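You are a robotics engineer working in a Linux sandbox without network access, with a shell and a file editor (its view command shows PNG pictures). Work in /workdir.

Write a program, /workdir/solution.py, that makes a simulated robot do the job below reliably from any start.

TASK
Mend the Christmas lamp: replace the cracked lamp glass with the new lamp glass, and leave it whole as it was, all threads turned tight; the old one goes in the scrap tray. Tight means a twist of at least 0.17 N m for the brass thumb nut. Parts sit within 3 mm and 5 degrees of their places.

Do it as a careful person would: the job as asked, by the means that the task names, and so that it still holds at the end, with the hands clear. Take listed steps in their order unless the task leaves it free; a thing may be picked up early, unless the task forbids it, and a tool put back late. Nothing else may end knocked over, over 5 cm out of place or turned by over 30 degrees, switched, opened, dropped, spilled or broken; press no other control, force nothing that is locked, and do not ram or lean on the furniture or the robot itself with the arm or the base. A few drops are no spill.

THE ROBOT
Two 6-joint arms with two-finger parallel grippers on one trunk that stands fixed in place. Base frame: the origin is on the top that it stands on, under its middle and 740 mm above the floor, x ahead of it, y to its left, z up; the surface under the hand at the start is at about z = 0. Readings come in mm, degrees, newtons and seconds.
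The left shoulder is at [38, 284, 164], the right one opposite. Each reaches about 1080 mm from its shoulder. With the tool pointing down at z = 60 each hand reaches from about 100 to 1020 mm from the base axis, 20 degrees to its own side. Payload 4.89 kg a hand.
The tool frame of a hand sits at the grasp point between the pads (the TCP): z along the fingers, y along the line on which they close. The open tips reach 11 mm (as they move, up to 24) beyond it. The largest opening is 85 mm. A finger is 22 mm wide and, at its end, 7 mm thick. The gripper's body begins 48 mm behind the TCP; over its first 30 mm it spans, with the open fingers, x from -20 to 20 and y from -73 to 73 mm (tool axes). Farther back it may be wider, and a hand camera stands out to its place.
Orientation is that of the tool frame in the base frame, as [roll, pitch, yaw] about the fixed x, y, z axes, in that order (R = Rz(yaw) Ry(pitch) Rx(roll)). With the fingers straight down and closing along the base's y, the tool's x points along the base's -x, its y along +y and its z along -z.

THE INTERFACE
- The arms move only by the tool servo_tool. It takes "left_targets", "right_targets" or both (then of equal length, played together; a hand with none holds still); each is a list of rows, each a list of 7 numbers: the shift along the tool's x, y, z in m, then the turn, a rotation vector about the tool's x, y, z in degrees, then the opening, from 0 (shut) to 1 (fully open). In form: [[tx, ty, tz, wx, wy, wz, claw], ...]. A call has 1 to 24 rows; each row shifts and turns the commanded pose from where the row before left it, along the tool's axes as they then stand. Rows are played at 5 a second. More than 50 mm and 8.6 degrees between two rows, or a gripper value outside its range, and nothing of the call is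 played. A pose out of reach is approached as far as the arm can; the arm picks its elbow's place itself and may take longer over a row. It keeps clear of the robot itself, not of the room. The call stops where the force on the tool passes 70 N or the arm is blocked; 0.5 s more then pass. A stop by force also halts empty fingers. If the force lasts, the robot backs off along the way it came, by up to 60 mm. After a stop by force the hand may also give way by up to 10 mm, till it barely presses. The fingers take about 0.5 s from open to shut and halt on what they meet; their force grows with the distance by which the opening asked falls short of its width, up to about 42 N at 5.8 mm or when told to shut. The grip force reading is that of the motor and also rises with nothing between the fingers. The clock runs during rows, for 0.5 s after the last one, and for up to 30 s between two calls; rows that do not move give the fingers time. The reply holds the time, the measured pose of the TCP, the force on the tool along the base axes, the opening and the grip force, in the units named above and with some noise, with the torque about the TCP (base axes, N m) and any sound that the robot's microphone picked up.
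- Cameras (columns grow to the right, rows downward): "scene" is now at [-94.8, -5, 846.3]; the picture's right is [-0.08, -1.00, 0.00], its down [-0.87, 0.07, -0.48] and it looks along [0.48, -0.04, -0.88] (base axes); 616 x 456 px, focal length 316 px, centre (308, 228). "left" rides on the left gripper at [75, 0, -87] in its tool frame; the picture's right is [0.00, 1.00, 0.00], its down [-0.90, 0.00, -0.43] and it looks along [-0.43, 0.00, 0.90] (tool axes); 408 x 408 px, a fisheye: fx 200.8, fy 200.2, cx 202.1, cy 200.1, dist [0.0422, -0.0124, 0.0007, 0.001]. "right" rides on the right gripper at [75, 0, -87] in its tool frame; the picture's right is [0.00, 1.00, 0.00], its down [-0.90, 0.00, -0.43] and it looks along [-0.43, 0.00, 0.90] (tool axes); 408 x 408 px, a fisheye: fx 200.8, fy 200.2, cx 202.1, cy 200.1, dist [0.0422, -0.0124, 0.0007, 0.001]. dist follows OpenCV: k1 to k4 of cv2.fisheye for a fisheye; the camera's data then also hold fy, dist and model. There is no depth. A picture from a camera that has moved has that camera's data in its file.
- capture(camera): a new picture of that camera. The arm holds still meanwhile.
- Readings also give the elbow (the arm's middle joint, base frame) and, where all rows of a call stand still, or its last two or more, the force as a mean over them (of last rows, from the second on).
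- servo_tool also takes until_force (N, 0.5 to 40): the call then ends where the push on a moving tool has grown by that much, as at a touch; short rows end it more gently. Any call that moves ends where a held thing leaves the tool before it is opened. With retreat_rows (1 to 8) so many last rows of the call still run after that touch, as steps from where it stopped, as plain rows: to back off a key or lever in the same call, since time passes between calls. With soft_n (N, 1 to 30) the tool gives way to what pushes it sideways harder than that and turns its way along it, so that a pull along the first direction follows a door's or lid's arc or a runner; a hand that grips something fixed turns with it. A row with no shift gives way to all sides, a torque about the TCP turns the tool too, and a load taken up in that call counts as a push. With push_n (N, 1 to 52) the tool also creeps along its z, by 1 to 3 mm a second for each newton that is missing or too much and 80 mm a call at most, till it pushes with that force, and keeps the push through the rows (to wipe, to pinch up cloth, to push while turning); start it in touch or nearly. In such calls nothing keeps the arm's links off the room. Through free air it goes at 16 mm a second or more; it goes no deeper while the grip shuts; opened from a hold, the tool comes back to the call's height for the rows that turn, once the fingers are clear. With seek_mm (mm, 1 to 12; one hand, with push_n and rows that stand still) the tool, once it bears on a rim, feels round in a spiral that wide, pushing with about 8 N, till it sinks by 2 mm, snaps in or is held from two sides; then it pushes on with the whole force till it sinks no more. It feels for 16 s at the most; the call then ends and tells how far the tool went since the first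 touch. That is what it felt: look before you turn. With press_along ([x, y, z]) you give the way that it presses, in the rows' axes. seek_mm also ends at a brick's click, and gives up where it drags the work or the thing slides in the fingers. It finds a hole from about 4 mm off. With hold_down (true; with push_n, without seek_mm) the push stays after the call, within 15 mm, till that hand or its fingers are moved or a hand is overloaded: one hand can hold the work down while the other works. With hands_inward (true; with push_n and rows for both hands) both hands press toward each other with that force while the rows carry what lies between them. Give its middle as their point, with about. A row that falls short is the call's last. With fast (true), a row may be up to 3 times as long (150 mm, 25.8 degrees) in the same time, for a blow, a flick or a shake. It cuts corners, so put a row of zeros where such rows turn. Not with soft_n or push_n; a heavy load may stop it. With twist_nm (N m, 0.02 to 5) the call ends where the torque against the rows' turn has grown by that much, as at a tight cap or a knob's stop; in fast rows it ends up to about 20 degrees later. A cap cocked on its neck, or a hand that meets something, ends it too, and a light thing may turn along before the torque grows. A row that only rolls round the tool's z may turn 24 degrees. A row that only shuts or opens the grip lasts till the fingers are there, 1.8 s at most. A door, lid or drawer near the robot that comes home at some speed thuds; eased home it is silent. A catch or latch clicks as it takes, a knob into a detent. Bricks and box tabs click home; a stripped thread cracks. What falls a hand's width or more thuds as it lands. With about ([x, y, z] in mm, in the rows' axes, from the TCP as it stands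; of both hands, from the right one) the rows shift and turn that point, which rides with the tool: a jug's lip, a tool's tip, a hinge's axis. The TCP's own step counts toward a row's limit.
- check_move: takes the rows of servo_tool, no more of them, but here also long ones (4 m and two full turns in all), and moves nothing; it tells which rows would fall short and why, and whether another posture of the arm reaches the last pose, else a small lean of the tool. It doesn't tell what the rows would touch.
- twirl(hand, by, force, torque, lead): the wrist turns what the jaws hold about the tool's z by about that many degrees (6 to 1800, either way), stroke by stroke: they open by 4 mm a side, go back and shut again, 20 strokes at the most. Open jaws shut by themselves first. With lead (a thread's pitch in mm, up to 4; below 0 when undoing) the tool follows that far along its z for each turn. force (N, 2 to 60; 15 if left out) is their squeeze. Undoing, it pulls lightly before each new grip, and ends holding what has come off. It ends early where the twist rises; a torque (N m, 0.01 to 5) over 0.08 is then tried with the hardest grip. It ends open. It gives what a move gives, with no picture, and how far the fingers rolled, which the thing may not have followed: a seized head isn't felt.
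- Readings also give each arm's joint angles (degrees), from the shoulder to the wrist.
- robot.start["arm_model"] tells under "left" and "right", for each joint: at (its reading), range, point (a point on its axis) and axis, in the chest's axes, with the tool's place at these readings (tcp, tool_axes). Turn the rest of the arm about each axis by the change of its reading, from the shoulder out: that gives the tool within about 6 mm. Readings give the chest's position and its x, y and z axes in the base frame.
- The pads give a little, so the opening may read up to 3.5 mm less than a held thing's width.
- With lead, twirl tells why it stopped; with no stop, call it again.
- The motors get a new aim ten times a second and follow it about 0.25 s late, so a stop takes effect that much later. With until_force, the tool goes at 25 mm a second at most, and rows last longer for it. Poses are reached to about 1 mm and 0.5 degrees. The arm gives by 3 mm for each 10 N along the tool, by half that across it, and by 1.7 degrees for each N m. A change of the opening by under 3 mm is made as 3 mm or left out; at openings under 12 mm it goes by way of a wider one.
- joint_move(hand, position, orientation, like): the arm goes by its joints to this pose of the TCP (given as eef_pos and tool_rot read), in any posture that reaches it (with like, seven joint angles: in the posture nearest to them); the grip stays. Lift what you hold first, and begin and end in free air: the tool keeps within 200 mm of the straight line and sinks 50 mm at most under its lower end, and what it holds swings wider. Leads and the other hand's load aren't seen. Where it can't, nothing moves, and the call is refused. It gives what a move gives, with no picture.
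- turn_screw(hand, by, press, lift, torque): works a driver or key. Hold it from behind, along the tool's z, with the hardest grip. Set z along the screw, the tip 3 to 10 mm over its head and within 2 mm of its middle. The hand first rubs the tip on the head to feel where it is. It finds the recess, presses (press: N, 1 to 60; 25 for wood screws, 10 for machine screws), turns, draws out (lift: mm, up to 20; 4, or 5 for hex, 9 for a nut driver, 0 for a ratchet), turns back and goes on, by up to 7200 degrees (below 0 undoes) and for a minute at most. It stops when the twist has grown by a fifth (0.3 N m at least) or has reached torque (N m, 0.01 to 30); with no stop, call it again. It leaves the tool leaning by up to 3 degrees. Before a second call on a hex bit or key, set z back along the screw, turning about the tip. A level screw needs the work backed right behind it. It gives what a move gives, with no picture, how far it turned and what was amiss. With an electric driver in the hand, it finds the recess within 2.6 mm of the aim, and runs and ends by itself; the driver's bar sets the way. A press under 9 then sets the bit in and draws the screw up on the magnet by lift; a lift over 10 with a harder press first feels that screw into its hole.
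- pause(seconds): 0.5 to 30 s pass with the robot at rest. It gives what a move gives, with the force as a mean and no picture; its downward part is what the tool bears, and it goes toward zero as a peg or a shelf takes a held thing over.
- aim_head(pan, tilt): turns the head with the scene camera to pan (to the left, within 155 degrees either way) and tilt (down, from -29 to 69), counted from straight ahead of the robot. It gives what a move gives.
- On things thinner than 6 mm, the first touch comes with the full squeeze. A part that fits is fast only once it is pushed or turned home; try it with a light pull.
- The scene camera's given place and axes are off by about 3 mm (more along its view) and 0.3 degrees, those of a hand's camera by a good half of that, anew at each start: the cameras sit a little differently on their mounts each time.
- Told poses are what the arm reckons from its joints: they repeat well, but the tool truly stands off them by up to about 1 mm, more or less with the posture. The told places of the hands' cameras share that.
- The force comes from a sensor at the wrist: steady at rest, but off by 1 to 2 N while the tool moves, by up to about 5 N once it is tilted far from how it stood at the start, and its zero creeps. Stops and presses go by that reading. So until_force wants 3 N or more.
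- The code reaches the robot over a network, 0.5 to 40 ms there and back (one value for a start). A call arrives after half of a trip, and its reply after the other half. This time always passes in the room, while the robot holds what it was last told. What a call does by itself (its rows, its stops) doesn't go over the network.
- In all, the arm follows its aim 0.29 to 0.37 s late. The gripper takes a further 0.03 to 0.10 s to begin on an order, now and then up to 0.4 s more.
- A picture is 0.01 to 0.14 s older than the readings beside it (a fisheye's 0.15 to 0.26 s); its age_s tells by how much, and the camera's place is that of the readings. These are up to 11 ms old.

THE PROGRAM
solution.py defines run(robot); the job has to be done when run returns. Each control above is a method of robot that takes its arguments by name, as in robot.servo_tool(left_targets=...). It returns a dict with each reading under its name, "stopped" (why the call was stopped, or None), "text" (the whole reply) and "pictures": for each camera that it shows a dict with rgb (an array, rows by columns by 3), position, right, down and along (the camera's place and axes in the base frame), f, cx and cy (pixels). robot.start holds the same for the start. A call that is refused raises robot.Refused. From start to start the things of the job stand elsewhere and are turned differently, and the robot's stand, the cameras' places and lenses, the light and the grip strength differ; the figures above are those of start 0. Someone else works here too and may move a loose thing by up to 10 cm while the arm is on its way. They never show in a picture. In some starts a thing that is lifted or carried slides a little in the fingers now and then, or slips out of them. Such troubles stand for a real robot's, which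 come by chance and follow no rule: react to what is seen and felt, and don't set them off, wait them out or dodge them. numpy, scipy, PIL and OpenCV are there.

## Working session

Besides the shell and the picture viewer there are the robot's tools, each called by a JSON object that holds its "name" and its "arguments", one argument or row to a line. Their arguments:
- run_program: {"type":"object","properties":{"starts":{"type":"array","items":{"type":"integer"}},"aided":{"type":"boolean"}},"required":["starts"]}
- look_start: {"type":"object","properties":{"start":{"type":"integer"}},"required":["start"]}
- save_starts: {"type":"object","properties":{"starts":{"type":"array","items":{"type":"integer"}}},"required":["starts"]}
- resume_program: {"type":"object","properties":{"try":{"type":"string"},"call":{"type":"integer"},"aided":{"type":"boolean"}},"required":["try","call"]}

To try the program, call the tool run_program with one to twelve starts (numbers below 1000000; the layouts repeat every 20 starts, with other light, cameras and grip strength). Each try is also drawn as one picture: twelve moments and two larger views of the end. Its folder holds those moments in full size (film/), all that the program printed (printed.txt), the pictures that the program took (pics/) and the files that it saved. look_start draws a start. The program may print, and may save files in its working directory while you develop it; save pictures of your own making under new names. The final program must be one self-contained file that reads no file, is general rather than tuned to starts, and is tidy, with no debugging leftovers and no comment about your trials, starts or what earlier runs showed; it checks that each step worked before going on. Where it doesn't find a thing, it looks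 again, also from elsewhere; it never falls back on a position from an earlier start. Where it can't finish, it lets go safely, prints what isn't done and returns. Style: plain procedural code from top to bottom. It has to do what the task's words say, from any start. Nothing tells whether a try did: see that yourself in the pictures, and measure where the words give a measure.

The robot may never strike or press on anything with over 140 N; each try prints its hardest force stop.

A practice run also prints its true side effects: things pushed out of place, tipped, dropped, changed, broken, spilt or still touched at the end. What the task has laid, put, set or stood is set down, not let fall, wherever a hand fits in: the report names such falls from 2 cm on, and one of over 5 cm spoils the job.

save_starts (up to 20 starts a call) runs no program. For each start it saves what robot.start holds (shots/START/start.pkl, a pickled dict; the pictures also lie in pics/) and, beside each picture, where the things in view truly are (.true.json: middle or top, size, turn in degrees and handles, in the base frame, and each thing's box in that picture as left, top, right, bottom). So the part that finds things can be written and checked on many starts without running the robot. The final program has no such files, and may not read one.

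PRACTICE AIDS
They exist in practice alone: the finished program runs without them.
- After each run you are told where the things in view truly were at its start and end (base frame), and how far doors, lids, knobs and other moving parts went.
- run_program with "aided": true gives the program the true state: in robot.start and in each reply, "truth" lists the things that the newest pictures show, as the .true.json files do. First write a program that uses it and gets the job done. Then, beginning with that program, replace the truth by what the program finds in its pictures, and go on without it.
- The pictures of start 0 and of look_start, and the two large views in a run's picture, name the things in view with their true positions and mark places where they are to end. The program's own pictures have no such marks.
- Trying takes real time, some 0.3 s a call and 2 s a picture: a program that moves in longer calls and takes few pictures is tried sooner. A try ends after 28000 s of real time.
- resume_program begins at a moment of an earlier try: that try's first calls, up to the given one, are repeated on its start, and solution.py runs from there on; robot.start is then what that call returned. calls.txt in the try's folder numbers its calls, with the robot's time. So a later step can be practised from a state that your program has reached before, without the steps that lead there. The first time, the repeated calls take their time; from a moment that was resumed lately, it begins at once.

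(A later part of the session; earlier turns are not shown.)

{"name": "run_program", "arguments": {
  "starts": [0,1,2,3,4,5,6,7,8,9,10,11],
  "aided": true
}}

```text
start 0: the program ran to its end; ended at 461 s after 336 calls; force stops 0; side effects: none; picture: runs/011_start0/film.png
truly, at the start (base frame, mm): new lamp glass middle [347.0, 238.0, 52.0], turned -175.0 degrees; lamp roof middle [315.0, -20.0, 135.0], turned -90.0 degrees; brass thumb nut middle [315.0, 30.0, 128.0], turned -90.0 degrees; brass thumb nut middle [315.0, -70.0, 128.0], turned -90.0 degrees; cracked lamp glass middle [315.0, -20.0, 74.0], turned -90.0 degrees; scrap tray top [375.0, -240.0, 13.0], turned -90.0 degrees; scrap tray middle [375.0, -240.0, 19.0], turned -90.0 degrees; lamp leaflet middle [610.0, -20.0, 133.0], turned -90.0 degrees; lamp foot middle [315.0, -20.0, 70.0], turned -90.0 degrees; grey project board middle [345.0, -20.0, 5.0], turned -90.0 degrees
truly, at the end (base frame, mm): new lamp glass middle [316.0, -21.0, 74.0], turned -173.0 degrees; lamp roof middle [316.0, -20.0, 136.0], turned -90.0 degrees; brass thumb nut middle [317.0, 30.0, 128.0], turned -118.0 degrees; brass thumb nut middle [316.0, -70.0, 133.0], turned -175.0 degrees; cracked lamp glass middle [375.0, -241.0, 56.0], turned -90.0 degrees; scrap tray top [375.0, -240.0, 13.0], turned -90.0 degrees; scrap tray middle [375.0, -240.0, 19.0], turned -90.0 degrees; lamp foot middle [316.0, -20.0, 70.0], turned -90.0 degrees
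tilt 0
roofon_set     t294 tcp [316.2 -19.7 164.8] yaw 179.7 open 22.0 F [0.5, 1.5, -2.4] | roof rel [-0.1  0.4 24.8] yaw -91.0 tilt 2
roofon_left    t297 tcp [315.8 -20.1 210.2] yaw 179.7 open 42.5 F [0.1, -0.4, -0.2] | roof rel [ 0.3 -0.2 72.2] yaw -91.0 tilt 3
nuton0_grip    t306 tcp [ 449.9 -125.1   36.3] yaw 180.1 open 24.5 F [0.0, -0.2, 0.0] | nut rel [ 0.1  1.  19.3] yaw -77.0 tilt 0
nuton0_lifted  t308 tcp [ 449.8 -125.4   56.9] yaw 180.1 open 24.5 F [-0.2, -0.1, -1.0] | nut rel [ 0.2  0.5 19.9] yaw -77.0 tilt 1
nuton0_high    t309 tcp [ 449.9 -125.4  200.4] yaw 180.1 open 24.5 F [0.0, -0.4, -0.4] | nut rel [ 0.2  0.6 19.4] yaw -77.0 tilt 1
nuton0_over    t311 tcp [316.4 -69.1 199.8] yaw 180.1 open 24.5 F [0.3, -0.2, -0.8] | nut rel [ 0.7  0.9 19.8] yaw -77.0 tilt 0
nuton0_low     t312 tcp [316.7 -70.3 185.3] yaw 179.6 open 24.5 F [0.1, 0.0, -0.3] | nut rel [ 0.2  0.7 20.3] yaw -78.0 tilt 0
nuton0_set     t316 tcp [315.6 -69.8 154.5] yaw 180.0 open 24.5 F [-0.4, -0.4, 0.9] | nut rel [ 0.3  0.2 20.5] yaw -77.0 tilt 0
      stop at -0.5 over, aim err [-0.4  0.2] row's line, as far along as the tool got
strokes 1 [315.7 -69.5 152.7] -58.6
tight -0.03 [0.0, 0.0, 0.02, 0.01, 0.0, 0.02, 0.04, 0.02, 0.01, 0.02, 0.01, 0.03, 0.0, 0.01, 0.02, 0.0, 0.0, 0.01, -0.02, 0.0, 0.01, 0.01, 0.04, 0.03, 0.03] 41.6
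nuton0_left    t355 tcp [315.7 -70.  193.9] yaw -8.3 open 38.2 F [-0.3, 0.1, -0.3] | nut rel [-0.3  0.1 60.9] yaw -175.0 tilt 0
nuton1_grip    t369 tcp [451.1 -80.7  37.3] yaw 180.2 open 24.5 F [-0.5, -0.1, 0.7] | nut rel [-0.1  0.3 20.3] yaw -101.0 tilt 0
nuton1_lifted  t371 tcp [450.8 -80.   56.7] yaw 180.2 open 24.5 F [0.3, -0.1, -0.7] | nut rel [ 0.2  0.  20.7] yaw -101.0 tilt 0
nuton1_high    t372 tcp [450.2 -80.  199.9] yaw 180.2 open 24.5 F [-0.2, -0.2, -0.8] | nut rel [-0.2 -0.  20.9] yaw -101.0 tilt 0
nuton1_over    t374 tcp [316.6  31.3 199.2] yaw 179.7 open 24.5 F [0.0, -0.6, -0.5] | nut rel [ 0.4  0.3 20.2] yaw -102.0 tilt 0
nuton1_low     t375 tcp [315.8  29.9 185.2] yaw 180.2 open 24.5 F [-0.5, 1.0, -0.2] | nut rel [ 0.2  0.9 21.2] yaw -101.0 tilt 0
nuton1_set     t379 tcp [315.7  30.  155.2] yaw 179.7 open 24.5 F [-0.3, 1.7, -0.3] | nut rel [ 0.3 -0.  21.2] yaw -102.0 tilt 0
      stop at 0.2 over, aim err [-0.3  0. ] row's line, as far along as the tool got
strokes 7 [316.2  30.1 147.8] -124.3
tight 0.04 [0.37] 42.4
nuton1_left    t448 tcp [315.7  30.4 194.1] yaw 73.8 open 38.5 F [-0.6, 0.1, -0.4] | nut rel [-0.1 -1.5 66.1] yaw -118.0 tilt 0

start 1: the program ran to its end; ended at 413 s after 310 calls; force stops 0; side effects: xl nut0 is still touched; picture: runs/011_start1/film.png
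truly, at the start (base frame, mm): new lamp glass middle [261.0, 211.0, 52.0], turned -145.0 degrees; lamp roof middle [265.0, 30.0, 135.0], turned -90.0 degrees; brass thumb nut middle [265.0, 80.0, 128.0], turned -90.0 degrees; brass thumb nut middle [265.0, -20.0, 128.0], turned -90.0 degrees; cracked lamp glass middle [265.0, 30.0, 74.0], turned -90.0 degrees; scrap tray top [325.0, -190.0, 13.0], turned -90.0 degrees; lamp leaflet middle [560.0, 30.0, 133.0], turned -90.0 degrees; scrap tray middle [325.0, -190.0, 19.0], turned -90.0 degrees; lamp foot middle [265.0, 30.0, 70.0], turned -90.0 degrees; grey project board middle [295.0, 30.0, 5.0], turned -90.0 degrees
truly, at the end (base frame, mm): new lamp glass middle [265.0, 29.0, 74.0], turned -145.0 degrees; lamp roof middle [265.0, 30.0, 136.0], turned -90.0 degrees; brass thumb nut middle [264.0, 79.0, 139.0], turned -102.0 degrees; brass thumb nut middle [265.0, -20.0, 128.0], turned -120.0 degrees; cracked lamp glass middle [326.0, -189.0, 56.0], turned -90.0 degrees; scrap tray top [325.0, -190.0, 13.0], turned -90.0 degrees; lamp foot middle [265.0, 30.0, 70.0], turned -90.0 degrees; grey project board middle [295.0, 30.0, 5.0], turned -90.0 degrees; lamp leaflet middle [560.0, 30.0, 133.0], turned -90.0 degrees; scrap tray middle [325.0, -190.0, 19.0], turned -90.0 degrees
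_high    t305 tcp [399.8 -74.6 200. ] yaw 180.0 open 24.4 F [-0.8, 0.4, -2.0] | nut rel [-0.8 -0.6 21. ] yaw -104.0 tilt 1
nuton0_over    t306 tcp [265.3 -20.  199.5] yaw 180.0 open 24.4 F [0.0, -0.3, -1.7] | nut rel [-0.4 -0.  20.5] yaw -104.0 tilt 1
nuton0_low     t307 tcp [265.6 -19.8 185.1] yaw 180.0 open 24.4 F [0.9, -0.1, -0.8] | nut rel [-0.7  0.2 21.1] yaw -104.0 tilt 1
nuton0_set     t311 tcp [265.4 -20.2 155.4] yaw 180.0 open 24.0 F [-2.1, 0.7, -0.2] | nut rel [-0.5 -0.2 21.4] yaw -104.0 tilt 0
      stop at 0.4 over, aim err [ 0.4 -0.2] row's line, as far along as the tool got
strokes 7 [265.3 -20.2 149.1] -123.5
tight 0.03 [0.28, 0.4] 40.4
nuton0_left    t379 tcp [265.3 -20.2 194.6] yaw 71.1 open 38.4 F [-0.7, -0.1, -0.8] | nut rel [ 0.1  0.6 66.6] yaw -120.0 tilt 0
nuton1_grip    t390 tcp [399.8 -29.4  37.4] yaw 180.1 open 24.8 F [-0.2, 0.1, 0.0] | nut rel [ 0.3 -0.3 20.4] yaw -98.0 tilt 0
nuton1_lifted  t391 tcp [400.4 -28.8  56.3] yaw 180.1 open 24.8 F [-0.7, 0.6, -0.7] | nut rel [-0.3  0.1 20.3] yaw -98.0 tilt 0
nuton1_high    t392 tcp [399.7 -29.4 200.1] yaw 180.1 open 24.8 F [-0.2, 0.3, -1.1] | nut rel [ 0.2 -0.3 21.1] yaw -98.0 tilt 1
nuton1_over    t394 tcp [264.7  80.1 200. ] yaw 180.1 open 24.8 F [-0.5, 0.1, -1.3] | nut rel [ 0.3  0.1 21. ] yaw -98.0 tilt 0
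nuton1_low     t395 tcp [266.   80.4 185.3] yaw 180.1 open 24.8 F [-0.6, 0.0, -0.8] | nut rel [-0.   0.4 21.3] yaw -98.0 tilt 0
nuton1_set     t399 tcp [265.4  80.2 158.3] yaw 180.1 open 24.8 F [1.1, -0.1, -1.3] | nut rel [-0.4  0.2 21.3] yaw -98.0 tilt 2
      stop at 3.3 over, aim err [0.4 0.2] row's line, as far along as the tool got
nuton1_set     t402 tcp [266.2  80.2 158.3] yaw 180.1 open 24.4 F [-0.9, 0.3, -0.8] | nut rel [-1.2  0.2 21.3] yaw -102.0 tilt 2
      stop at 3.3 over, aim err [-0.3  0.2] row's line, as far along as the tool got
nuton1_set     t406 tcp [263.5  79.6 159.4] yaw 179.6 open 24.4 F [0.1, 0.2, -0.3] | nut rel [-0.5 -0.4 20.4] yaw -102.0 tilt 2
      stop at 4.4 over, aim err [ 0.  -0.4] row's line, as far along as the tool got
nuton1_set     t409 tcp [265.3  81.6 159.5] yaw 180.1 open 24.4 F [-0.1, -0.6, -0.2] | nut rel [-1.3 -0.4 20.5] yaw -102.0 tilt 2
      stop at 4.5 over, aim err [0.3 0.1] row's line, as far along as the tool got
nuton1_set     t413 tcp [264.7  78.8 159.3] yaw 180.1 open 24.4 F [0.0, -0.1, -0.4] | nut rel [-0.7 -0.2 20.3] yaw -102.0 tilt 2
      stop at 4.3 over, aim err [-0.3  0.3] row's line, as far along as the tool got
FAILED

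start 2: the program crashed; ended at 0 s after 0 calls; force stops 0; side effects: none; picture: runs/011_start2/film.png
truly, at the start (base frame, mm): new lamp glass middle [280.0, 180.0, 52.0], turned 112.0 degrees; lamp roof middle [265.0, 30.0, 135.0], turned -90.0 degrees; brass thumb nut middle [265.0, 80.0, 128.0], turned -90.0 degrees; brass thumb nut middle [265.0, -20.0, 128.0], turned -90.0 degrees; cracked lamp glass middle [265.0, 30.0, 74.0], turned -90.0 degrees; scrap tray top [325.0, -190.0, 13.0], turned -90.0 degrees; lamp leaflet middle [560.0, 30.0, 133.0], turned -90.0 degrees; scrap tray middle [325.0, -190.0, 19.0], turned -90.0 degrees
truly, at the end (base frame, mm): new lamp glass middle [280.0, 180.0, 52.0], turned 112.0 degrees; lamp roof middle [265.0, 30.0, 135.0], turned -90.0 degrees; brass thumb nut middle [265.0, 80.0, 128.0], turned -90.0 degrees; brass thumb nut middle [265.0, -20.0, 128.0], turned -90.0 degrees; cracked lamp glass middle [265.0, 30.0, 74.0], turned -90.0 degrees; scrap tray top [325.0, -190.0, 13.0], turned -90.0 degrees; lamp leaflet middle [560.0, 30.0, 133.0], turned -90.0 degrees; scrap tray middle [325.0, -190.0, 19.0], turned -90.0 degrees
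Traceback (most recent call last):
  File "solution.py", line 104, in run
    try: job()
         ~~~^^
  File "solution.py", line 109, in job
    L = xy(T['foot']); h = 'right'
           ~^^^^^^^^
KeyError: 'foot'

start 3: the program crashed; ended at 331 s after 254 calls; force stops 0; side effects: xl nut0 is still touched; picture: runs/011_start3/film.png
truly, at the start (base frame, mm): new lamp glass middle [382.0, 254.0, 52.0], turned -34.0 degrees; lamp roof middle [315.0, -20.0, 135.0], turned -90.0 degrees; brass thumb nut middle [315.0, 30.0, 128.0], turned -90.0 degrees; brass thumb nut middle [315.0, -70.0, 128.0], turned -90.0 degrees; cracked lamp glass middle [315.0, -20.0, 74.0], turned -90.0 degrees; scrap tray top [375.0, -240.0, 13.0], turned -90.0 degrees; lamp leaflet middle [610.0, -20.0, 133.0], turned -90.0 degrees; scrap tray middle [375.0, -240.0, 19.0], turned -90.0 degrees; lamp foot middle [315.0, -20.0, 70.0], turned -90.0 degrees; grey project board middle [345.0, -20.0, 5.0], turned -90.0 degrees
truly, at the end (base frame, mm): new lamp glass middle [315.0, -20.0, 74.0], turned -34.0 degrees; lamp roof middle [314.0, -21.0, 140.0], turned -90.0 degrees; brass thumb nut middle [315.0, -70.0, 133.0], turned -127.0 degrees; brass thumb nut middle [367.0, -122.0, 17.0], turned -73.0 degrees; cracked lamp glass middle [375.0, -241.0, 56.0], turned -90.0 degrees; scrap tray top [375.0, -240.0, 13.0], turned -90.0 degrees; lamp foot middle [315.0, -20.0, 70.0], turned -90.0 degrees; grey project board middle [345.0, -20.0, 5.0], turned -90.0 degrees; scrap tray middle [375.0, -240.0, 19.0], turned -90.0 degrees; lamp leaflet middle [610.0, -20.0, 133.0], turned -90.0 degrees
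0.4] | roof rel [-0.6 -0.  26.5] yaw -89.0 tilt 0
roofon_rim     t291 tcp [314.7 -20.3 185. ] yaw 179.1 open 21.9 F [0.8, 0.0, -0.7] | roof rel [-0.7 -0.3 26. ] yaw -90.0 tilt 0
roofon_set     t294 tcp [314.5 -19.7 164.9] yaw 179.2 open 21.9 F [1.2, 0.1, -0.1] | roof rel [-0.5  0.3 25.9] yaw -90.0 tilt 3
roofon_left    t297 tcp [314.6 -19.7 209.9] yaw 179.2 open 41.7 F [0.9, -0.2, -0.3] | roof rel [-0.7  0.4 71.9] yaw -90.0 tilt 3
nuton0_grip    t305 tcp [ 449.9 -125.1   36.7] yaw 180.1 open 16.8 F [0.7, -0.1, 0.1] | nut rel [  0.1 -45.   19.9] yaw -91.0 tilt 0
MISSED
nuton0_grip    t312 tcp [449.8 -79.5  36.6] yaw 180.1 open 24.9 F [1.3, 0.3, 0.7] | nut rel [ 0.1 -0.5 19.6] yaw -91.0 tilt 0
nuton0_lifted  t313 tcp [450.8 -80.5  56.7] yaw 180.1 open 24.9 F [0.9, 0.1, -0.5] | nut rel [ 0.2 -0.5 19.7] yaw -91.0 tilt 0
nuton0_high    t314 tcp [451.  -80.1 200.5] yaw 180.1 open 24.9 F [1.0, 0.2, -0.5] | nut rel [ 0.1 -0.1 19.5] yaw -91.0 tilt 1
nuton0_over    t316 tcp [314.3 -69.6 198.8] yaw 180.1 open 24.9 F [1.1, -0.3, -0.5] | nut rel [-0.4  0.3 19.8] yaw -91.0 tilt 1
nuton0_low     t317 tcp [315.7 -70.  185.6] yaw 180.1 open 24.9 F [0.6, 0.6, 0.7] | nut rel [ 0.3  0.  20.6] yaw -91.0 tilt 0
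nuton0_set     t321 tcp [314.9 -70.4 154.7] yaw 179.7 open 24.9 F [0.8, 0.3, 1.1] | nut rel [ 0.2 -0.4 20.7] yaw -92.0 tilt 0
      stop at -0.3 over, aim err [-0.1 -0.4] row's line, as far along as the tool got
strokes 1 [314.6 -70.3 153.1] -60.9
Traceback (most recent call last):
  File "solution.py", line 104, in run
    try: job()
         ~~~^^
  File "solution.py", line 168, in job
    claw[h] = 33; roll(h, -j7(h) - 30, pose(h)[0][2] - 149, 1); grip(h, 0, 2); t0 = now[h + '_wrist_torque'][2]; tq = []
                  ~~~~^^^^^^^^^^^^^^^^^^^^^^^^^^^^^^^^^^^^^^^^
  File "solution.py", line 35, in roll
    return servo(h, [[0] * 6] * pre + [[0, 0, dz / n, 0, 0, deg / n]] * n, **kw)
  File "solution.py", line 15, in servo
    r = G['robot'].servo_tool(**{h + '_targets': rows[i:i + 24]}, **kw); now.update(r)
Refused: row 2 steps farther than a row can; nothing moved

start 4: the program crashed; ended at 0 s after 0 calls; force stops 0; side effects: none; picture: runs/011_start4/film.png
truly, at the start (base frame, mm): new lamp glass middle [344.0, 248.0, 52.0], turned 140.0 degrees; lamp roof middle [265.0, -70.0, 135.0], turned -90.0 degrees; brass thumb nut middle [265.0, -20.0, 128.0], turned -90.0 degrees; brass thumb nut middle [265.0, -120.0, 128.0], turned -90.0 degrees; cracked lamp glass middle [265.0, -70.0, 74.0], turned -90.0 degrees; scrap tray top [325.0, -290.0, 13.0], turned -90.0 degrees; lamp leaflet middle [560.0, -70.0, 133.0], turned -90.0 degrees; scrap tray middle [325.0, -290.0, 19.0], turned -90.0 degrees
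truly, at the end (base frame, mm): new lamp glass middle [344.0, 248.0, 52.0], turned 140.0 degrees; lamp roof middle [265.0, -70.0, 135.0], turned -90.0 degrees; brass thumb nut middle [265.0, -20.0, 128.0], turned -90.0 degrees; brass thumb nut middle [265.0, -120.0, 128.0], turned -90.0 degrees; cracked lamp glass middle [265.0, -70.0, 74.0], turned -90.0 degrees; scrap tray top [325.0, -290.0, 13.0], turned -90.0 degrees; lamp leaflet middle [560.0, -70.0, 133.0], turned -90.0 degrees; scrap tray middle [325.0, -290.0, 19.0], turned -90.0 degrees
Traceback (most recent call last):
  File "solution.py", line 104, in run
    try: job()
         ~~~^^
  File "solution.py", line 109, in job
    L = xy(T['foot']); h = 'right'
           ~^^^^^^^^
KeyError: 'foot'

start 5: the program ran to its end; ended at 475 s after 335 calls; force stops 0; side effects: none; picture: runs/011_start5/film.png
truly, at the start (base frame, mm): new lamp glass middle [413.0, 248.0, 52.0], turned -107.0 degrees; lamp roof middle [315.0, -20.0, 135.0], turned -90.0 degrees; brass thumb nut middle [315.0, 30.0, 128.0], turned -90.0 degrees; brass thumb nut middle [315.0, -70.0, 128.0], turned -90.0 degrees; cracked lamp glass middle [315.0, -20.0, 74.0], turned -90.0 degrees; scrap tray top [375.0, -240.0, 13.0], turned -90.0 degrees; lamp leaflet middle [616.0, -23.0, 133.0], turned -90.0 degrees; scrap tray middle [375.0, -240.0, 19.0], turned -90.0 degrees; grey project board middle [345.0, -20.0, 5.0], turned -90.0 degrees; lamp foot middle [315.0, -20.0, 70.0], turned -90.0 degrees
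truly, at the end (base frame, mm): new lamp glass middle [314.0, -19.0, 74.0], turned -106.0 degrees; lamp roof middle [314.0, -20.0, 135.0], turned -90.0 degrees; brass thumb nut middle [314.0, 30.0, 128.0], turned -106.0 degrees; brass thumb nut middle [314.0, -70.0, 128.0], turned -88.0 degrees; cracked lamp glass middle [375.0, -240.0, 56.0], turned -90.0 degrees; scrap tray top [375.0, -240.0, 13.0], turned -90.0 degrees; scrap tray middle [375.0, -240.0, 19.0], turned -90.0 degrees; lamp foot middle [314.0, -20.0, 70.0], turned -90.0 degrees
.8 -20.3 185. ] yaw 180.0 open 21.9 F [-0.2, 0.4, -1.2] | roof rel [ 1.3  0.6 26. ] yaw -90.0 tilt 0
roofon_set     t288 tcp [314.6 -19.7 165.5] yaw 180.0 open 21.9 F [0.2, 1.6, -1.9] | roof rel [ 1.5  0.2 26.5] yaw -90.0 tilt 2
roofon_left    t290 tcp [314.8 -20.3 211. ] yaw 180.0 open 42.3 F [0.1, 0.2, -0.9] | roof rel [ 1.1 -0.3 73. ] yaw -90.0 tilt 3
nuton0_grip    t299 tcp [ 450.2 -124.7   37. ] yaw 180.0 open 24.3 F [0.1, 0.5, -0.6] | nut rel [-0.2  0.3 20. ] yaw -76.0 tilt 0
nuton0_lifted  t300 tcp [ 450.2 -125.8   57.3] yaw 180.0 open 24.3 F [0.2, 0.5, -1.3] | nut rel [-0.2  0.2 20.3] yaw -76.0 tilt 0
nuton0_high    t302 tcp [ 449.3 -126.1  200. ] yaw 180.0 open 24.3 F [-0.2, 0.0, -1.6] | nut rel [-0.3 -0.1 20. ] yaw -76.0 tilt 0
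nuton0_over    t303 tcp [314.8 -69.8 200. ] yaw 180.0 open 24.3 F [0.6, 0.2, -1.1] | nut rel [ 0.2  0.2 21. ] yaw -76.0 tilt 0
nuton0_low     t304 tcp [315.5 -69.7 185.1] yaw 180.0 open 24.3 F [0.8, 0.5, -0.8] | nut rel [-0.5  0.3 20.1] yaw -76.0 tilt 0
nuton0_set     t308 tcp [314.4 -70.2 154.9] yaw 180.0 open 24.3 F [0.6, 0.1, -3.6] | nut rel [-0.4 -0.2 20.9] yaw -76.0 tilt 0
      stop at -0.1 over, aim err [-0.6 -0.2] row's line, as far along as the tool got
strokes 6 [314.1 -70.1 147.4] 151.0
tight 0.01 [0.1, 0.1, 0.12, 0.17, 0.2, 0.21, 0.3] 34.7
nuton0_left    t376 tcp [314.  -70.1 194.5] yaw 44.9 open 38.4 F [0.3, -0.1, -0.9] | nut rel [-0.1  0.2 66.5] yaw -89.0 tilt 0
nuton1_grip    t388 tcp [450.3 -78.6  37. ] yaw 180.3 open 24.9 F [-0.2, 0.3, -0.3] | nut rel [-0.3  0.4 20. ] yaw -94.0 tilt 0
nuton1_lifted  t389 tcp [449.7 -78.7  57.5] yaw 180.3 open 24.9 F [0.0, -0.3, -1.8] | nut rel [ 0.3  0.3 20.5] yaw -94.0 tilt 0
nuton1_high    t390 tcp [449.9 -79.2 199.7] yaw 180.3 open 24.9 F [0.4, 0.1, -1.4] | nut rel [ 0.2 -0.2 20.7] yaw -94.0 tilt 0
nuton1_over    t392 tcp [314.5  30.8 199.6] yaw 179.7 open 24.9 F [-0.2, 0.1, -1.1] | nut rel [ 0.5 -0.2 20.6] yaw -95.0 tilt 0
nuton1_low     t393 tcp [314.8  29.6 184.9] yaw 180.2 open 24.9 F [-0.1, 0.0, -1.2] | nut rel [ 0.2 -0.3 20.9] yaw -95.0 tilt 1
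nuton1_set     t397 tcp [314.1  30.  155.2] yaw 180.2 open 24.9 F [0.2, 1.3, -0.2] | nut rel [-0.1 -0.  21.2] yaw -96.0 tilt 0
      stop at 0.2 over, aim err [0.1 0. ] row's line, as far along as the tool got
strokes 6 [314.2  30.2 149.3] 155.8
tight -0.02 [0.05, 0.13, 0.16, 0.19, 0.23, 0.24] 34.3
nuton1_left    t463 tcp [314.   29.9 194.1] yaw 57.6 open 38.4 F [-0.1, 0.4, -0.8] | nut rel [-0.1 -0.1 66.1] yaw -106.0 tilt 0

start 6: the program ran to its end; ended at 494 s after 332 calls; force stops 0; side effects: none; picture: runs/011_start6/film.png
truly, at the start (base frame, mm): new lamp glass middle [450.0, 277.0, 52.0], turned -88.0 degrees; lamp roof middle [315.0, -20.0, 135.0], turned -90.0 degrees; brass thumb nut middle [315.0, 30.0, 128.0], turned -90.0 degrees; brass thumb nut middle [315.0, -70.0, 128.0], turned -90.0 degrees; cracked lamp glass middle [315.0, -20.0, 74.0], turned -90.0 degrees; scrap tray top [375.0, -240.0, 13.0], turned -90.0 degrees; lamp leaflet middle [610.0, -20.0, 133.0], turned -90.0 degrees; scrap tray middle [375.0, -240.0, 19.0], turned -90.0 degrees; lamp foot middle [315.0, -20.0, 70.0], turned -90.0 degrees; grey project board middle [345.0, -20.0, 5.0], turned -90.0 degrees
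truly, at the end (base frame, mm): new lamp glass middle [314.0, -18.0, 74.0], turned -89.0 degrees; lamp roof middle [314.0, -18.0, 135.0], turned -91.0 degrees; brass thumb nut middle [315.0, 31.0, 128.0], turned -110.0 degrees; brass thumb nut middle [313.0, -69.0, 128.0], turned 83.0 degrees; cracked lamp glass middle [375.0, -240.0, 56.0], turned -91.0 degrees; scrap tray top [375.0, -240.0, 13.0], turned -90.0 degrees; scrap tray middle [375.0, -240.0, 19.0], turned -90.0 degrees; lamp foot middle [314.0, -19.0, 70.0], turned -91.0 degrees
 179.9 open 22.0 F [0.3, 0.3, 0.4] | roof rel [-0.6  0.3 25.6] yaw -90.0 tilt 0
roofon_left    t298 tcp [314.5 -19.4 206.8] yaw 179.9 open 42.4 F [-0.3, 0.8, -0.7] | roof rel [-0.4 -0.4 70.8] yaw -90.0 tilt 0
nuton0_grip    t307 tcp [ 449.6 -124.5   36.2] yaw 179.9 open 24.3 F [0.5, 0.2, 0.1] | nut rel [ 0.4  0.4 19.2] yaw 101.0 tilt 0
nuton0_lifted  t308 tcp [ 450.7 -125.4   57.3] yaw 179.9 open 24.3 F [-0.1, 0.8, -0.6] | nut rel [ 0.3  0.6 19.3] yaw 101.0 tilt 0
nuton0_high    t310 tcp [ 449.4 -125.5  200.1] yaw 179.9 open 24.3 F [0.7, 0.5, -0.8] | nut rel [ 0.5  0.5 20.1] yaw 101.0 tilt 1
nuton0_over    t311 tcp [314.4 -69.9 200. ] yaw 179.9 open 24.3 F [-0.5, 0.1, 0.2] | nut rel [ 0.7  0.1 20. ] yaw 101.0 tilt 0
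nuton0_low     t312 tcp [314.4 -68.2 185.6] yaw 180.4 open 24.3 F [-0.2, 0.7, -0.1] | nut rel [ 0.5 -0.2 19.6] yaw 101.0 tilt 1
nuton0_set     t317 tcp [313.3 -69.7 154.3] yaw 179.9 open 24.3 F [-0.5, 0.3, 0.1] | nut rel [ 0.8  0.3 20.3] yaw 101.0 tilt 0
      stop at -0.7 over, aim err [-0.7 -0.7] row's line, as far along as the tool got
strokes 7 [313.9 -69.2 146.8] -123.6
tight 0.07 [0.36] 43.2
nuton0_left    t387 tcp [313.3 -69.4 194. ] yaw 64.5 open 38.4 F [0.4, 0.4, -0.6] | nut rel [ 0.2  0.3 66. ] yaw 84.0 tilt 0
nuton1_grip    t399 tcp [450.7 -78.6  37.2] yaw 180.0 open 24.9 F [0.1, -0.3, -0.1] | nut rel [-0.8  0.5 20.2] yaw -97.0 tilt 0
nuton1_lifted  t400 tcp [450.4 -78.9  56.8] yaw 180.0 open 24.9 F [-0.9, 0.3, -0.7] | nut rel [-1.4  0.  20.8] yaw -97.0 tilt 0
nuton1_high    t402 tcp [450.2 -78.7 199.9] yaw 180.0 open 24.9 F [0.2, 0.1, -1.3] | nut rel [-1.1  0.2 19.9] yaw -97.0 tilt 1
nuton1_over    t404 tcp [314.   31.1 200. ] yaw 179.9 open 24.9 F [0.0, 0.6, -0.7] | nut rel [-1.1  0.2 21. ] yaw -97.0 tilt 0
nuton1_low     t405 tcp [314.2  30.9 185.7] yaw 179.9 open 24.9 F [-0.1, -0.9, -0.6] | nut rel [-1.1 -0.1 20.7] yaw -97.0 tilt 1
nuton1_set     t408 tcp [313.5  31.3 159.2] yaw 179.9 open 24.9 F [0.3, 0.8, 0.6] | nut rel [-0.6  0.3 20.2] yaw -97.0 tilt 0
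      stop at 4.2 over, aim err [-0.5  0.3] row's line, as far along as the tool got
nuton1_set     t412 tcp [315.7  31.  155.3] yaw 179.8 open 24.9 F [0.1, 1.0, 0.1] | nut rel [-1.7 -0.1 21.3] yaw -97.0 tilt 0
      stop at 0.3 over, aim err [0.2 0. ] row's line, as far along as the tool got
strokes 7 [315.3  31.2 148.9] -133.9
tight -0.01 [0.27] 43.0
nuton1_left    t482 tcp [315.4  31.  193.6] yaw 73.7 open 37.6 F [-0.3, 0.4, -1.0] | nut rel [-0.1  0.6 65.6] yaw -110.0 tilt 0

start 7: the program ran to its end; ended at 504 s after 357 calls; force stops 0; side effects: none; picture: runs/011_start7/film.png
truly, at the start (base frame, mm): new lamp glass middle [373.0, 250.0, 52.0], turned -56.0 degrees; lamp roof middle [315.0, 30.0, 135.0], turned -90.0 degrees; brass thumb nut middle [315.0, 80.0, 128.0], turned -90.0 degrees; brass thumb nut middle [315.0, -20.0, 128.0], turned -90.0 degrees; cracked lamp glass middle [315.0, 30.0, 74.0], turned -90.0 degrees; scrap tray top [375.0, -190.0, 13.0], turned -90.0 degrees; lamp leaflet middle [613.0, 34.0, 133.0], turned -90.0 degrees; scrap tray middle [375.0, -190.0, 19.0], turned -90.0 degrees; lamp foot middle [315.0, 30.0, 70.0], turned -90.0 degrees; grey project board middle [345.0, 30.0, 5.0], turned -90.0 degrees
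truly, at the end (base frame, mm): new lamp glass middle [315.0, 29.0, 74.0], turned -56.0 degrees; lamp roof middle [315.0, 29.0, 135.0], turned -91.0 degrees; brass thumb nut middle [315.0, 79.0, 128.0], turned -106.0 degrees; brass thumb nut middle [315.0, -21.0, 128.0], turned -90.0 degrees; cracked lamp glass middle [375.0, -190.0, 56.0], turned -92.0 degrees; scrap tray top [375.0, -190.0, 13.0], turned -90.0 degrees; scrap tray middle [375.0, -190.0, 19.0], turned -90.0 degrees; lamp foot middle [315.0, 29.0, 70.0], turned -90.0 degrees
5. ] yaw 179.1 open 22.0 F [0.3, -0.1, -0.8] | roof rel [-0.3  0.1 26. ] yaw -90.0 tilt 0
roofon_set     t304 tcp [315.2  30.3 162. ] yaw 179.1 open 22.0 F [0.2, 0.2, 0.9] | roof rel [-0.2  0.3 26. ] yaw -90.0 tilt 0
roofon_left    t306 tcp [315.4  29.9 206.8] yaw 179.1 open 41.5 F [0.1, 0.2, -0.2] | roof rel [-0.6 -0.1 70.8] yaw -90.0 tilt 0
nuton0_grip    t315 tcp [450.1 -74.6  37.3] yaw 180.0 open 24.8 F [0.3, 0.3, 0.2] | nut rel [-0.1  0.4 20.3] yaw -87.0 tilt 0
nuton0_lifted  t316 tcp [449.9 -74.6  56.4] yaw 180.0 open 24.8 F [0.4, 0.2, -0.7] | nut rel [ 0.1  0.3 20.4] yaw -87.0 tilt 0
nuton0_high    t318 tcp [449.9 -75.7 200.5] yaw 180.0 open 24.5 F [0.4, 0.0, -0.7] | nut rel [ 0.1  0.3 20.5] yaw -80.0 tilt 0
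nuton0_over    t319 tcp [314.7 -20.3 199.7] yaw 180.0 open 24.5 F [0.5, 0.1, -0.4] | nut rel [-0.7 -0.3 20.7] yaw -80.0 tilt 0
nuton0_low     t320 tcp [315.2 -19.5 184.6] yaw 180.0 open 24.5 F [0.5, -0.2, -0.1] | nut rel [-0.2 -0.5 20.6] yaw -80.0 tilt 0
nuton0_set     t324 tcp [314.9 -20.1 155.5] yaw 180.0 open 24.5 F [0.3, -0.3, 0.4] | nut rel [ 0.1 -0.3 21.5] yaw -79.0 tilt 0
      stop at 0.5 over, aim err [-0.1 -0.1] row's line, as far along as the tool got
strokes 7 [315.1 -20.5 148.6] -145.4
tight -0.01 [0.03, 0.03, 0.06, 0.07, 0.09, 0.12, 0.15, 0.18, 0.2, 0.27] 38.1
nuton0_left    t400 tcp [315.  -20.4 194.3] yaw 45.2 open 38.4 F [0.2, 0.1, -0.1] | nut rel [ 0.5 -0.4 66.3] yaw -90.0 tilt 0
nuton1_grip    t412 tcp [450.2 -29.9  36.9] yaw 180.0 open 24.8 F [0.0, 0.0, 0.3] | nut rel [-0.4  0.1 19.9] yaw -95.0 tilt 0
nuton1_lifted  t414 tcp [449.9 -30.3  57.4] yaw 180.0 open 24.8 F [0.5, 0.2, -0.8] | nut rel [-0.9 -0.3 20.4] yaw -95.0 tilt 0
nuton1_high    t415 tcp [450.5 -30.6 199.7] yaw 180.0 open 24.8 F [0.7, 0.2, -0.3] | nut rel [-0.4  0.4 20.7] yaw -95.0 tilt 1
nuton1_over    t417 tcp [314.9  78.8 200.1] yaw 180.0 open 24.8 F [0.6, -0.2, -0.4] | nut rel [-1.  -0.2 20.1] yaw -95.0 tilt 0
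nuton1_low     t418 tcp [314.9  78.7 184.5] yaw 180.0 open 24.8 F [0.4, 0.2, -0.1] | nut rel [-0.9 -0.3 20.5] yaw -95.0 tilt 0
nuton1_set     t422 tcp [315.2  79.2 155.1] yaw 180.0 open 24.8 F [0.1, 1.6, -0.2] | nut rel [-0.2  0.2 21.1] yaw -95.0 tilt 0
      stop at 0.1 over, aim err [0.2 0.2] row's line, as far along as the tool got
strokes 6 [314.7  79.5 147.8] 155.9
tight 0.02 [0.15, 0.08, 0.16, 0.19, 0.22, 0.26, 0.29] 38.1
nuton1_left    t492 tcp [314.8  79.5 193.9] yaw 58.5 open 38.4 F [0.5, -0.1, -0.3] | nut rel [ 0.6 -0.3 65.9] yaw -106.0 tilt 0

start 8: the program ran to its end; ended at 483 s after 336 calls; force stops 0; side effects: none; picture: runs/011_start8/film.png
truly, at the start (base frame, mm): new lamp glass middle [335.0, 146.0, 52.0], turned -125.0 degrees; lamp roof middle [315.0, -70.0, 135.0], turned -90.0 degrees; brass thumb nut middle [315.0, -20.0, 128.0], turned -90.0 degrees; brass thumb nut middle [315.0, -120.0, 128.0], turned -90.0 degrees; cracked lamp glass middle [315.0, -70.0, 74.0], turned -90.0 degrees; scrap tray top [375.0, -290.0, 13.0], turned -90.0 degrees; lamp leaflet middle [610.0, -70.0, 133.0], turned -90.0 degrees; grey project board middle [345.0, -70.0, 5.0], turned -90.0 degrees; lamp foot middle [315.0, -70.0, 70.0], turned -90.0 degrees; scrap tray middle [375.0, -290.0, 19.0], turned -90.0 degrees
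truly, at the end (base frame, mm): new lamp glass middle [315.0, -70.0, 74.0], turned -125.0 degrees; lamp roof middle [316.0, -70.0, 135.0], turned -90.0 degrees; brass thumb nut middle [315.0, -20.0, 128.0], turned -107.0 degrees; brass thumb nut middle [315.0, -120.0, 128.0], turned -88.0 degrees; cracked lamp glass middle [376.0, -290.0, 56.0], turned -89.0 degrees; scrap tray top [375.0, -290.0, 13.0], turned -90.0 degrees; scrap tray middle [375.0, -290.0, 19.0], turned -90.0 degrees; lamp foot middle [315.0, -70.0, 70.0], turned -90.0 degrees; grey project board middle [345.0, -70.0, 5.0], turned -90.0 degrees; lamp leaflet middle [610.0, -70.0, 133.0], turned -90.0 degrees
185.5] yaw 179.8 open 21.5 F [-0.4, 0.1, -0.6] | roof rel [ 0.2 -0.7 30.5] yaw -90.0 tilt 1
roofon_set     t294 tcp [315.7 -70.  165.4] yaw 179.8 open 21.5 F [0.4, 0.0, 0.8] | roof rel [ 0.5 -0.1 29.4] yaw -90.0 tilt 0
roofon_left    t297 tcp [315.8 -70.  210.5] yaw 179.8 open 42.3 F [-0.4, -0.3, -0.3] | roof rel [-0.2 -0.1 74.5] yaw -90.0 tilt 0
nuton0_grip    t306 tcp [ 449.6 -176.1   36.8] yaw 179.9 open 24.1 F [0.5, -0.1, 0.8] | nut rel [ 0.4  0.  19.8] yaw -75.0 tilt 0
nuton0_lifted  t307 tcp [ 449.7 -176.3   57.1] yaw 179.9 open 24.1 F [-0.2, -0.7, -0.7] | nut rel [ 0.3 -0.4 20.1] yaw -75.0 tilt 1
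nuton0_high    t309 tcp [ 449.7 -176.2  199.5] yaw 179.8 open 24.1 F [0.2, 0.1, -0.8] | nut rel [ 0.3 -0.3 20.5] yaw -75.0 tilt 1
nuton0_over    t310 tcp [ 314.3 -121.3  199.9] yaw 180.3 open 24.1 F [0.4, 0.1, -0.3] | nut rel [ 0.6 -0.2 19.9] yaw -75.0 tilt 0
nuton0_low     t311 tcp [ 315.6 -120.2  184.8] yaw 179.9 open 24.1 F [0.2, -0.4, -0.4] | nut rel [ 0.4 -0.2 19.8] yaw -75.0 tilt 0
nuton0_set     t316 tcp [ 314.7 -120.3  154.9] yaw 180.0 open 24.1 F [-0.4, -0.2, 0.8] | nut rel [ 0.3 -0.3 20.9] yaw -75.0 tilt 0
      stop at -0.1 over, aim err [-0.3 -0.3] row's line, as far along as the tool got
strokes 6 [ 314.5 -120.4  149. ] 154.3
tight 0.0 [0.16, 0.19, 0.24, 0.23, 0.3] 38.3
nuton0_left    t383 tcp [ 314.5 -120.6  194.1] yaw 45.0 open 38.3 F [0.5, -0.2, -0.3] | nut rel [-0.9 -0.  66.1] yaw -88.0 tilt 0
nuton1_grip    t395 tcp [ 450.3 -129.4   36.4] yaw 180.0 open 24.9 F [0.0, 0.2, 0.4] | nut rel [-0.2 -0.3 19.4] yaw -93.0 tilt 0
nuton1_lifted  t396 tcp [ 450.4 -130.2   57.2] yaw 180.0 open 24.9 F [0.3, 0.0, -0.7] | nut rel [-0.5 -0.3 20.2] yaw -93.0 tilt 1
nuton1_high    t398 tcp [ 449.9 -130.3  200.1] yaw 180.0 open 24.9 F [0.1, -0.5, -0.4] | nut rel [ 0.1 -0.2 20.1] yaw -93.0 tilt 0
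nuton1_over    t399 tcp [315.4 -20.  199.5] yaw 180.0 open 24.9 F [0.5, -0.6, 0.8] | nut rel [-0.3 -0.1 19.5] yaw -93.0 tilt 0
nuton1_low     t400 tcp [314.8 -19.8 185.7] yaw 180.0 open 24.9 F [0.1, -0.6, 0.4] | nut rel [ 0.1  0.1 19.7] yaw -93.0 tilt 1
nuton1_set     t404 tcp [314.7 -20.1 154.6] yaw 180.0 open 24.9 F [0.3, -0.5, 1.4] | nut rel [ 0.4 -0.2 20.6] yaw -95.0 tilt 0
      stop at -0.4 over, aim err [-0.3 -0.1] row's line, as far along as the tool got
strokes 6 [315.  -20.  147.8] 153.6
tight 0.01 [0.16, 0.21, 0.24, 0.24, 0.31] 37.3
nuton1_left    t470 tcp [315.1 -19.8 193.8] yaw 56.9 open 38.3 F [0.1, -0.3, 0.2] | nut rel [-0.  -0.  65.8] yaw -107.0 tilt 0

start 9: the program crashed; ended at 0 s after 0 calls; force stops 0; side effects: none; picture: runs/011_start9/film.png
truly, at the start (base frame, mm): new lamp glass middle [270.0, 63.0, 52.0], turned 43.0 degrees; lamp roof middle [265.0, -70.0, 135.0], turned -90.0 degrees; brass thumb nut middle [265.0, -20.0, 128.0], turned -90.0 degrees; brass thumb nut middle [265.0, -120.0, 128.0], turned -90.0 degrees; cracked lamp glass middle [265.0, -70.0, 74.0], turned -90.0 degrees; scrap tray top [325.0, -290.0, 13.0], turned -90.0 degrees; lamp leaflet middle [560.0, -70.0, 133.0], turned -90.0 degrees; scrap tray middle [325.0, -290.0, 19.0], turned -90.0 degrees
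truly, at the end (base frame, mm): new lamp glass middle [270.0, 63.0, 52.0], turned 43.0 degrees; lamp roof middle [265.0, -70.0, 135.0], turned -90.0 degrees; brass thumb nut middle [265.0, -20.0, 128.0], turned -90.0 degrees; brass thumb nut middle [265.0, -120.0, 128.0], turned -90.0 degrees; cracked lamp glass middle [265.0, -70.0, 74.0], turned -90.0 degrees; scrap tray top [325.0, -290.0, 13.0], turned -90.0 degrees; lamp leaflet middle [560.0, -70.0, 133.0], turned -90.0 degrees; scrap tray middle [325.0, -290.0, 19.0], turned -90.0 degrees
Traceback (most recent call last):
  File "solution.py", line 104, in run
    try: job()
         ~~~^^
  File "solution.py", line 109, in job
    L = xy(T['foot']); h = 'right'
           ~^^^^^^^^
KeyError: 'foot'

start 10: the program ran to its end; ended at 292 s after 217 calls; force stops 0; side effects: xl roof is still touched; picture: runs/011_start10/film.png
truly, at the start (base frame, mm): new lamp glass middle [474.0, 215.0, 52.0], turned 125.0 degrees; lamp roof middle [315.0, -70.0, 135.0], turned -90.0 degrees; brass thumb nut middle [315.0, -20.0, 128.0], turned -90.0 degrees; brass thumb nut middle [315.0, -120.0, 128.0], turned -90.0 degrees; cracked lamp glass middle [315.0, -70.0, 74.0], turned -90.0 degrees; scrap tray top [375.0, -290.0, 13.0], turned -90.0 degrees; lamp leaflet middle [613.0, -60.0, 133.0], turned -91.0 degrees; scrap tray middle [375.0, -290.0, 19.0], turned -90.0 degrees; grey project board middle [345.0, -70.0, 5.0], turned -90.0 degrees; lamp foot middle [315.0, -70.0, 70.0], turned -90.0 degrees
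truly, at the end (base frame, mm): new lamp glass middle [315.0, -69.0, 74.0], turned 125.0 degrees; lamp roof middle [316.0, -69.0, 140.0], turned -90.0 degrees; brass thumb nut middle [449.0, -130.0, 17.0], turned -92.0 degrees; brass thumb nut middle [450.0, -174.0, 17.0], turned -49.0 degrees; cracked lamp glass middle [375.0, -290.0, 56.0], turned -90.0 degrees; scrap tray top [375.0, -290.0, 13.0], turned -90.0 degrees; lamp foot middle [315.0, -69.0, 70.0], turned -90.0 degrees; grey project board middle [345.0, -70.0, 5.0], turned -90.0 degrees; scrap tray middle [375.0, -290.0, 19.0], turned -90.0 degrees; lamp leaflet middle [613.0, -60.0, 133.0], turned -91.0 degrees
aw -90.0 tilt 0
old_over       t226 tcp [ 375.6 -289.4  229.4] yaw 90.0 open 56.0 F [0.9, 0.4, -0.4] | old rel [ 0.6 -0.4 38.4] yaw -90.0 tilt 0
old_low        t227 tcp [ 375.  -289.6  135.6] yaw 90.0 open 56.0 F [0.7, -0.1, 0.0] | old rel [ 0.4  0.  38.6] yaw -90.0 tilt 0
old_set        t230 tcp [ 374.9 -289.7   94.2] yaw 90.0 open 56.0 F [0.7, 0.5, 1.2] | old rel [ 0.2 -0.2 38.2] yaw -90.0 tilt 0
      stop at 0.2 over, aim err [-0.1  0.3] row's line, as far along as the tool got
old_left       t233 tcp [ 374.7 -289.6  139.3] yaw 90.0 open 85.1 F [0.6, 0.3, 0.1] | old rel [ 0.3 -0.4 83.3] yaw -90.0 tilt 0
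new_grip       t252 tcp [474.2 215.8  89.9] yaw -90.0 open 55.7 F [0.3, -0.1, 0.4] | new rel [ 0.2 -0.  37.9] yaw 125.0 tilt 0
new_lifted     t253 tcp [473.6 214.9 109.3] yaw -90.0 open 55.7 F [-0.5, -0.2, -1.7] | new rel [ 0.2  0.2 38.3] yaw 125.0 tilt 1
new_high       t255 tcp [473.8 214.1 230.5] yaw -90.0 open 55.7 F [0.0, -0.4, -1.6] | new rel [ 0.6  0.4 38.5] yaw 125.0 tilt 1
new_over       t257 tcp [315.7 -70.4 230.6] yaw -90.0 open 55.7 F [-0.1, -0.5, -1.0] | new rel [-0.4  0.2 38.6] yaw 125.0 tilt 0
new_low        t258 tcp [315.9 -68.3 199.5] yaw -90.0 open 55.7 F [-0.2, -0.4, -1.3] | new rel [-0.5  0.  38.5] yaw 125.0 tilt 0
new_set        t262 tcp [314.7 -69.2 112.1] yaw -90.0 open 55.7 F [0.1, -0.7, 0.3] | new rel [ 0.1  0.3 38.1] yaw 125.0 tilt 0
      stop at 0.1 over, aim err [-0.3 -0.2] row's line, as far along as the tool got
new_left       t264 tcp [314.6 -68.4 156.6] yaw -90.0 open 85.1 F [0.3, -0.4, -0.3] | new rel [-0.7  0.4 82.6] yaw 125.0 tilt 0
roofon_grip    t283 tcp [445.2 -34.3  55.1] yaw 180.0 open 22.1 F [0.6, 0.1, 0.7] | roof rel [-0.1 -0.4 26.1] yaw -90.0 tilt 0
roofon_lifted  t285 tcp [444.6 -33.6  74.4] yaw 180.0 open 22.1 F [0.6, 0.1, -1.4] | roof rel [ 0.3 -0.5 26.4] yaw -90.0 tilt 1
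roofon_high    t286 tcp [445.1 -33.5 215.5] yaw 180.0 open 22.1 F [0.4, 0.1, -1.2] | roof rel [-0.  -0.6 26.5] yaw -90.0 tilt 0
roofon_over    t288 tcp [315.1 -68.4 214.2] yaw 180.0 open 22.1 F [0.9, 0.4, -0.9] | roof rel [-0.1 -0.4 26.2] yaw -90.0 tilt 0
roofon_low     t288 tcp [314.9 -69.1 195.9] yaw 180.0 open 22.1 F [0.4, 0.5, -0.2] | roof rel [ 0.1 -0.1 26.9] yaw -90.0 tilt 0
roofon_rim     t289 tcp [315.1 -69.3 184.4] yaw 180.0 open 22.1 F [0.6, 0.8, -0.6] | roof rel [-0.3 -0.2 26.4] yaw -90.0 tilt 1
roofon_set     t292 tcp [315.7 -69.4 166.3] yaw 180.0 open 22.1 F [0.7, -0.4, -0.2] | roof rel [ 0.1 -0.2 26.3] yaw -90.0 tilt 1
FAILED

start 11: the program crashed; ended at 0 s after 0 calls; force stops 0; side effects: none; picture: runs/011_start11/film.png
truly, at the start (base frame, mm): new lamp glass middle [273.0, 200.0, 52.0], turned 81.0 degrees; lamp roof middle [265.0, -20.0, 135.0], turned -90.0 degrees; brass thumb nut middle [265.0, 30.0, 128.0], turned -90.0 degrees; brass thumb nut middle [265.0, -70.0, 128.0], turned -90.0 degrees; cracked lamp glass middle [265.0, -20.0, 74.0], turned -90.0 degrees; scrap tray top [325.0, -240.0, 13.0], turned -90.0 degrees; lamp leaflet middle [560.0, -20.0, 133.0], turned -90.0 degrees; scrap tray middle [325.0, -240.0, 19.0], turned -90.0 degrees
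truly, at the end (base frame, mm): new lamp glass middle [273.0, 200.0, 52.0], turned 81.0 degrees; lamp roof middle [265.0, -20.0, 135.0], turned -90.0 degrees; brass thumb nut middle [265.0, 30.0, 128.0], turned -90.0 degrees; brass thumb nut middle [265.0, -70.0, 128.0], turned -90.0 degrees; cracked lamp glass middle [265.0, -20.0, 74.0], turned -90.0 degrees; scrap tray top [325.0, -240.0, 13.0], turned -90.0 degrees; lamp leaflet middle [560.0, -20.0, 133.0], turned -90.0 degrees; scrap tray middle [325.0, -240.0, 19.0], turned -90.0 degrees
Traceback (most recent call last):
  File "solution.py", line 104, in run
    try: job()
         ~~~^^
  File "solution.py", line 109, in job
    L = xy(T['foot']); h = 'right'
           ~^^^^^^^^
KeyError: 'foot'
```

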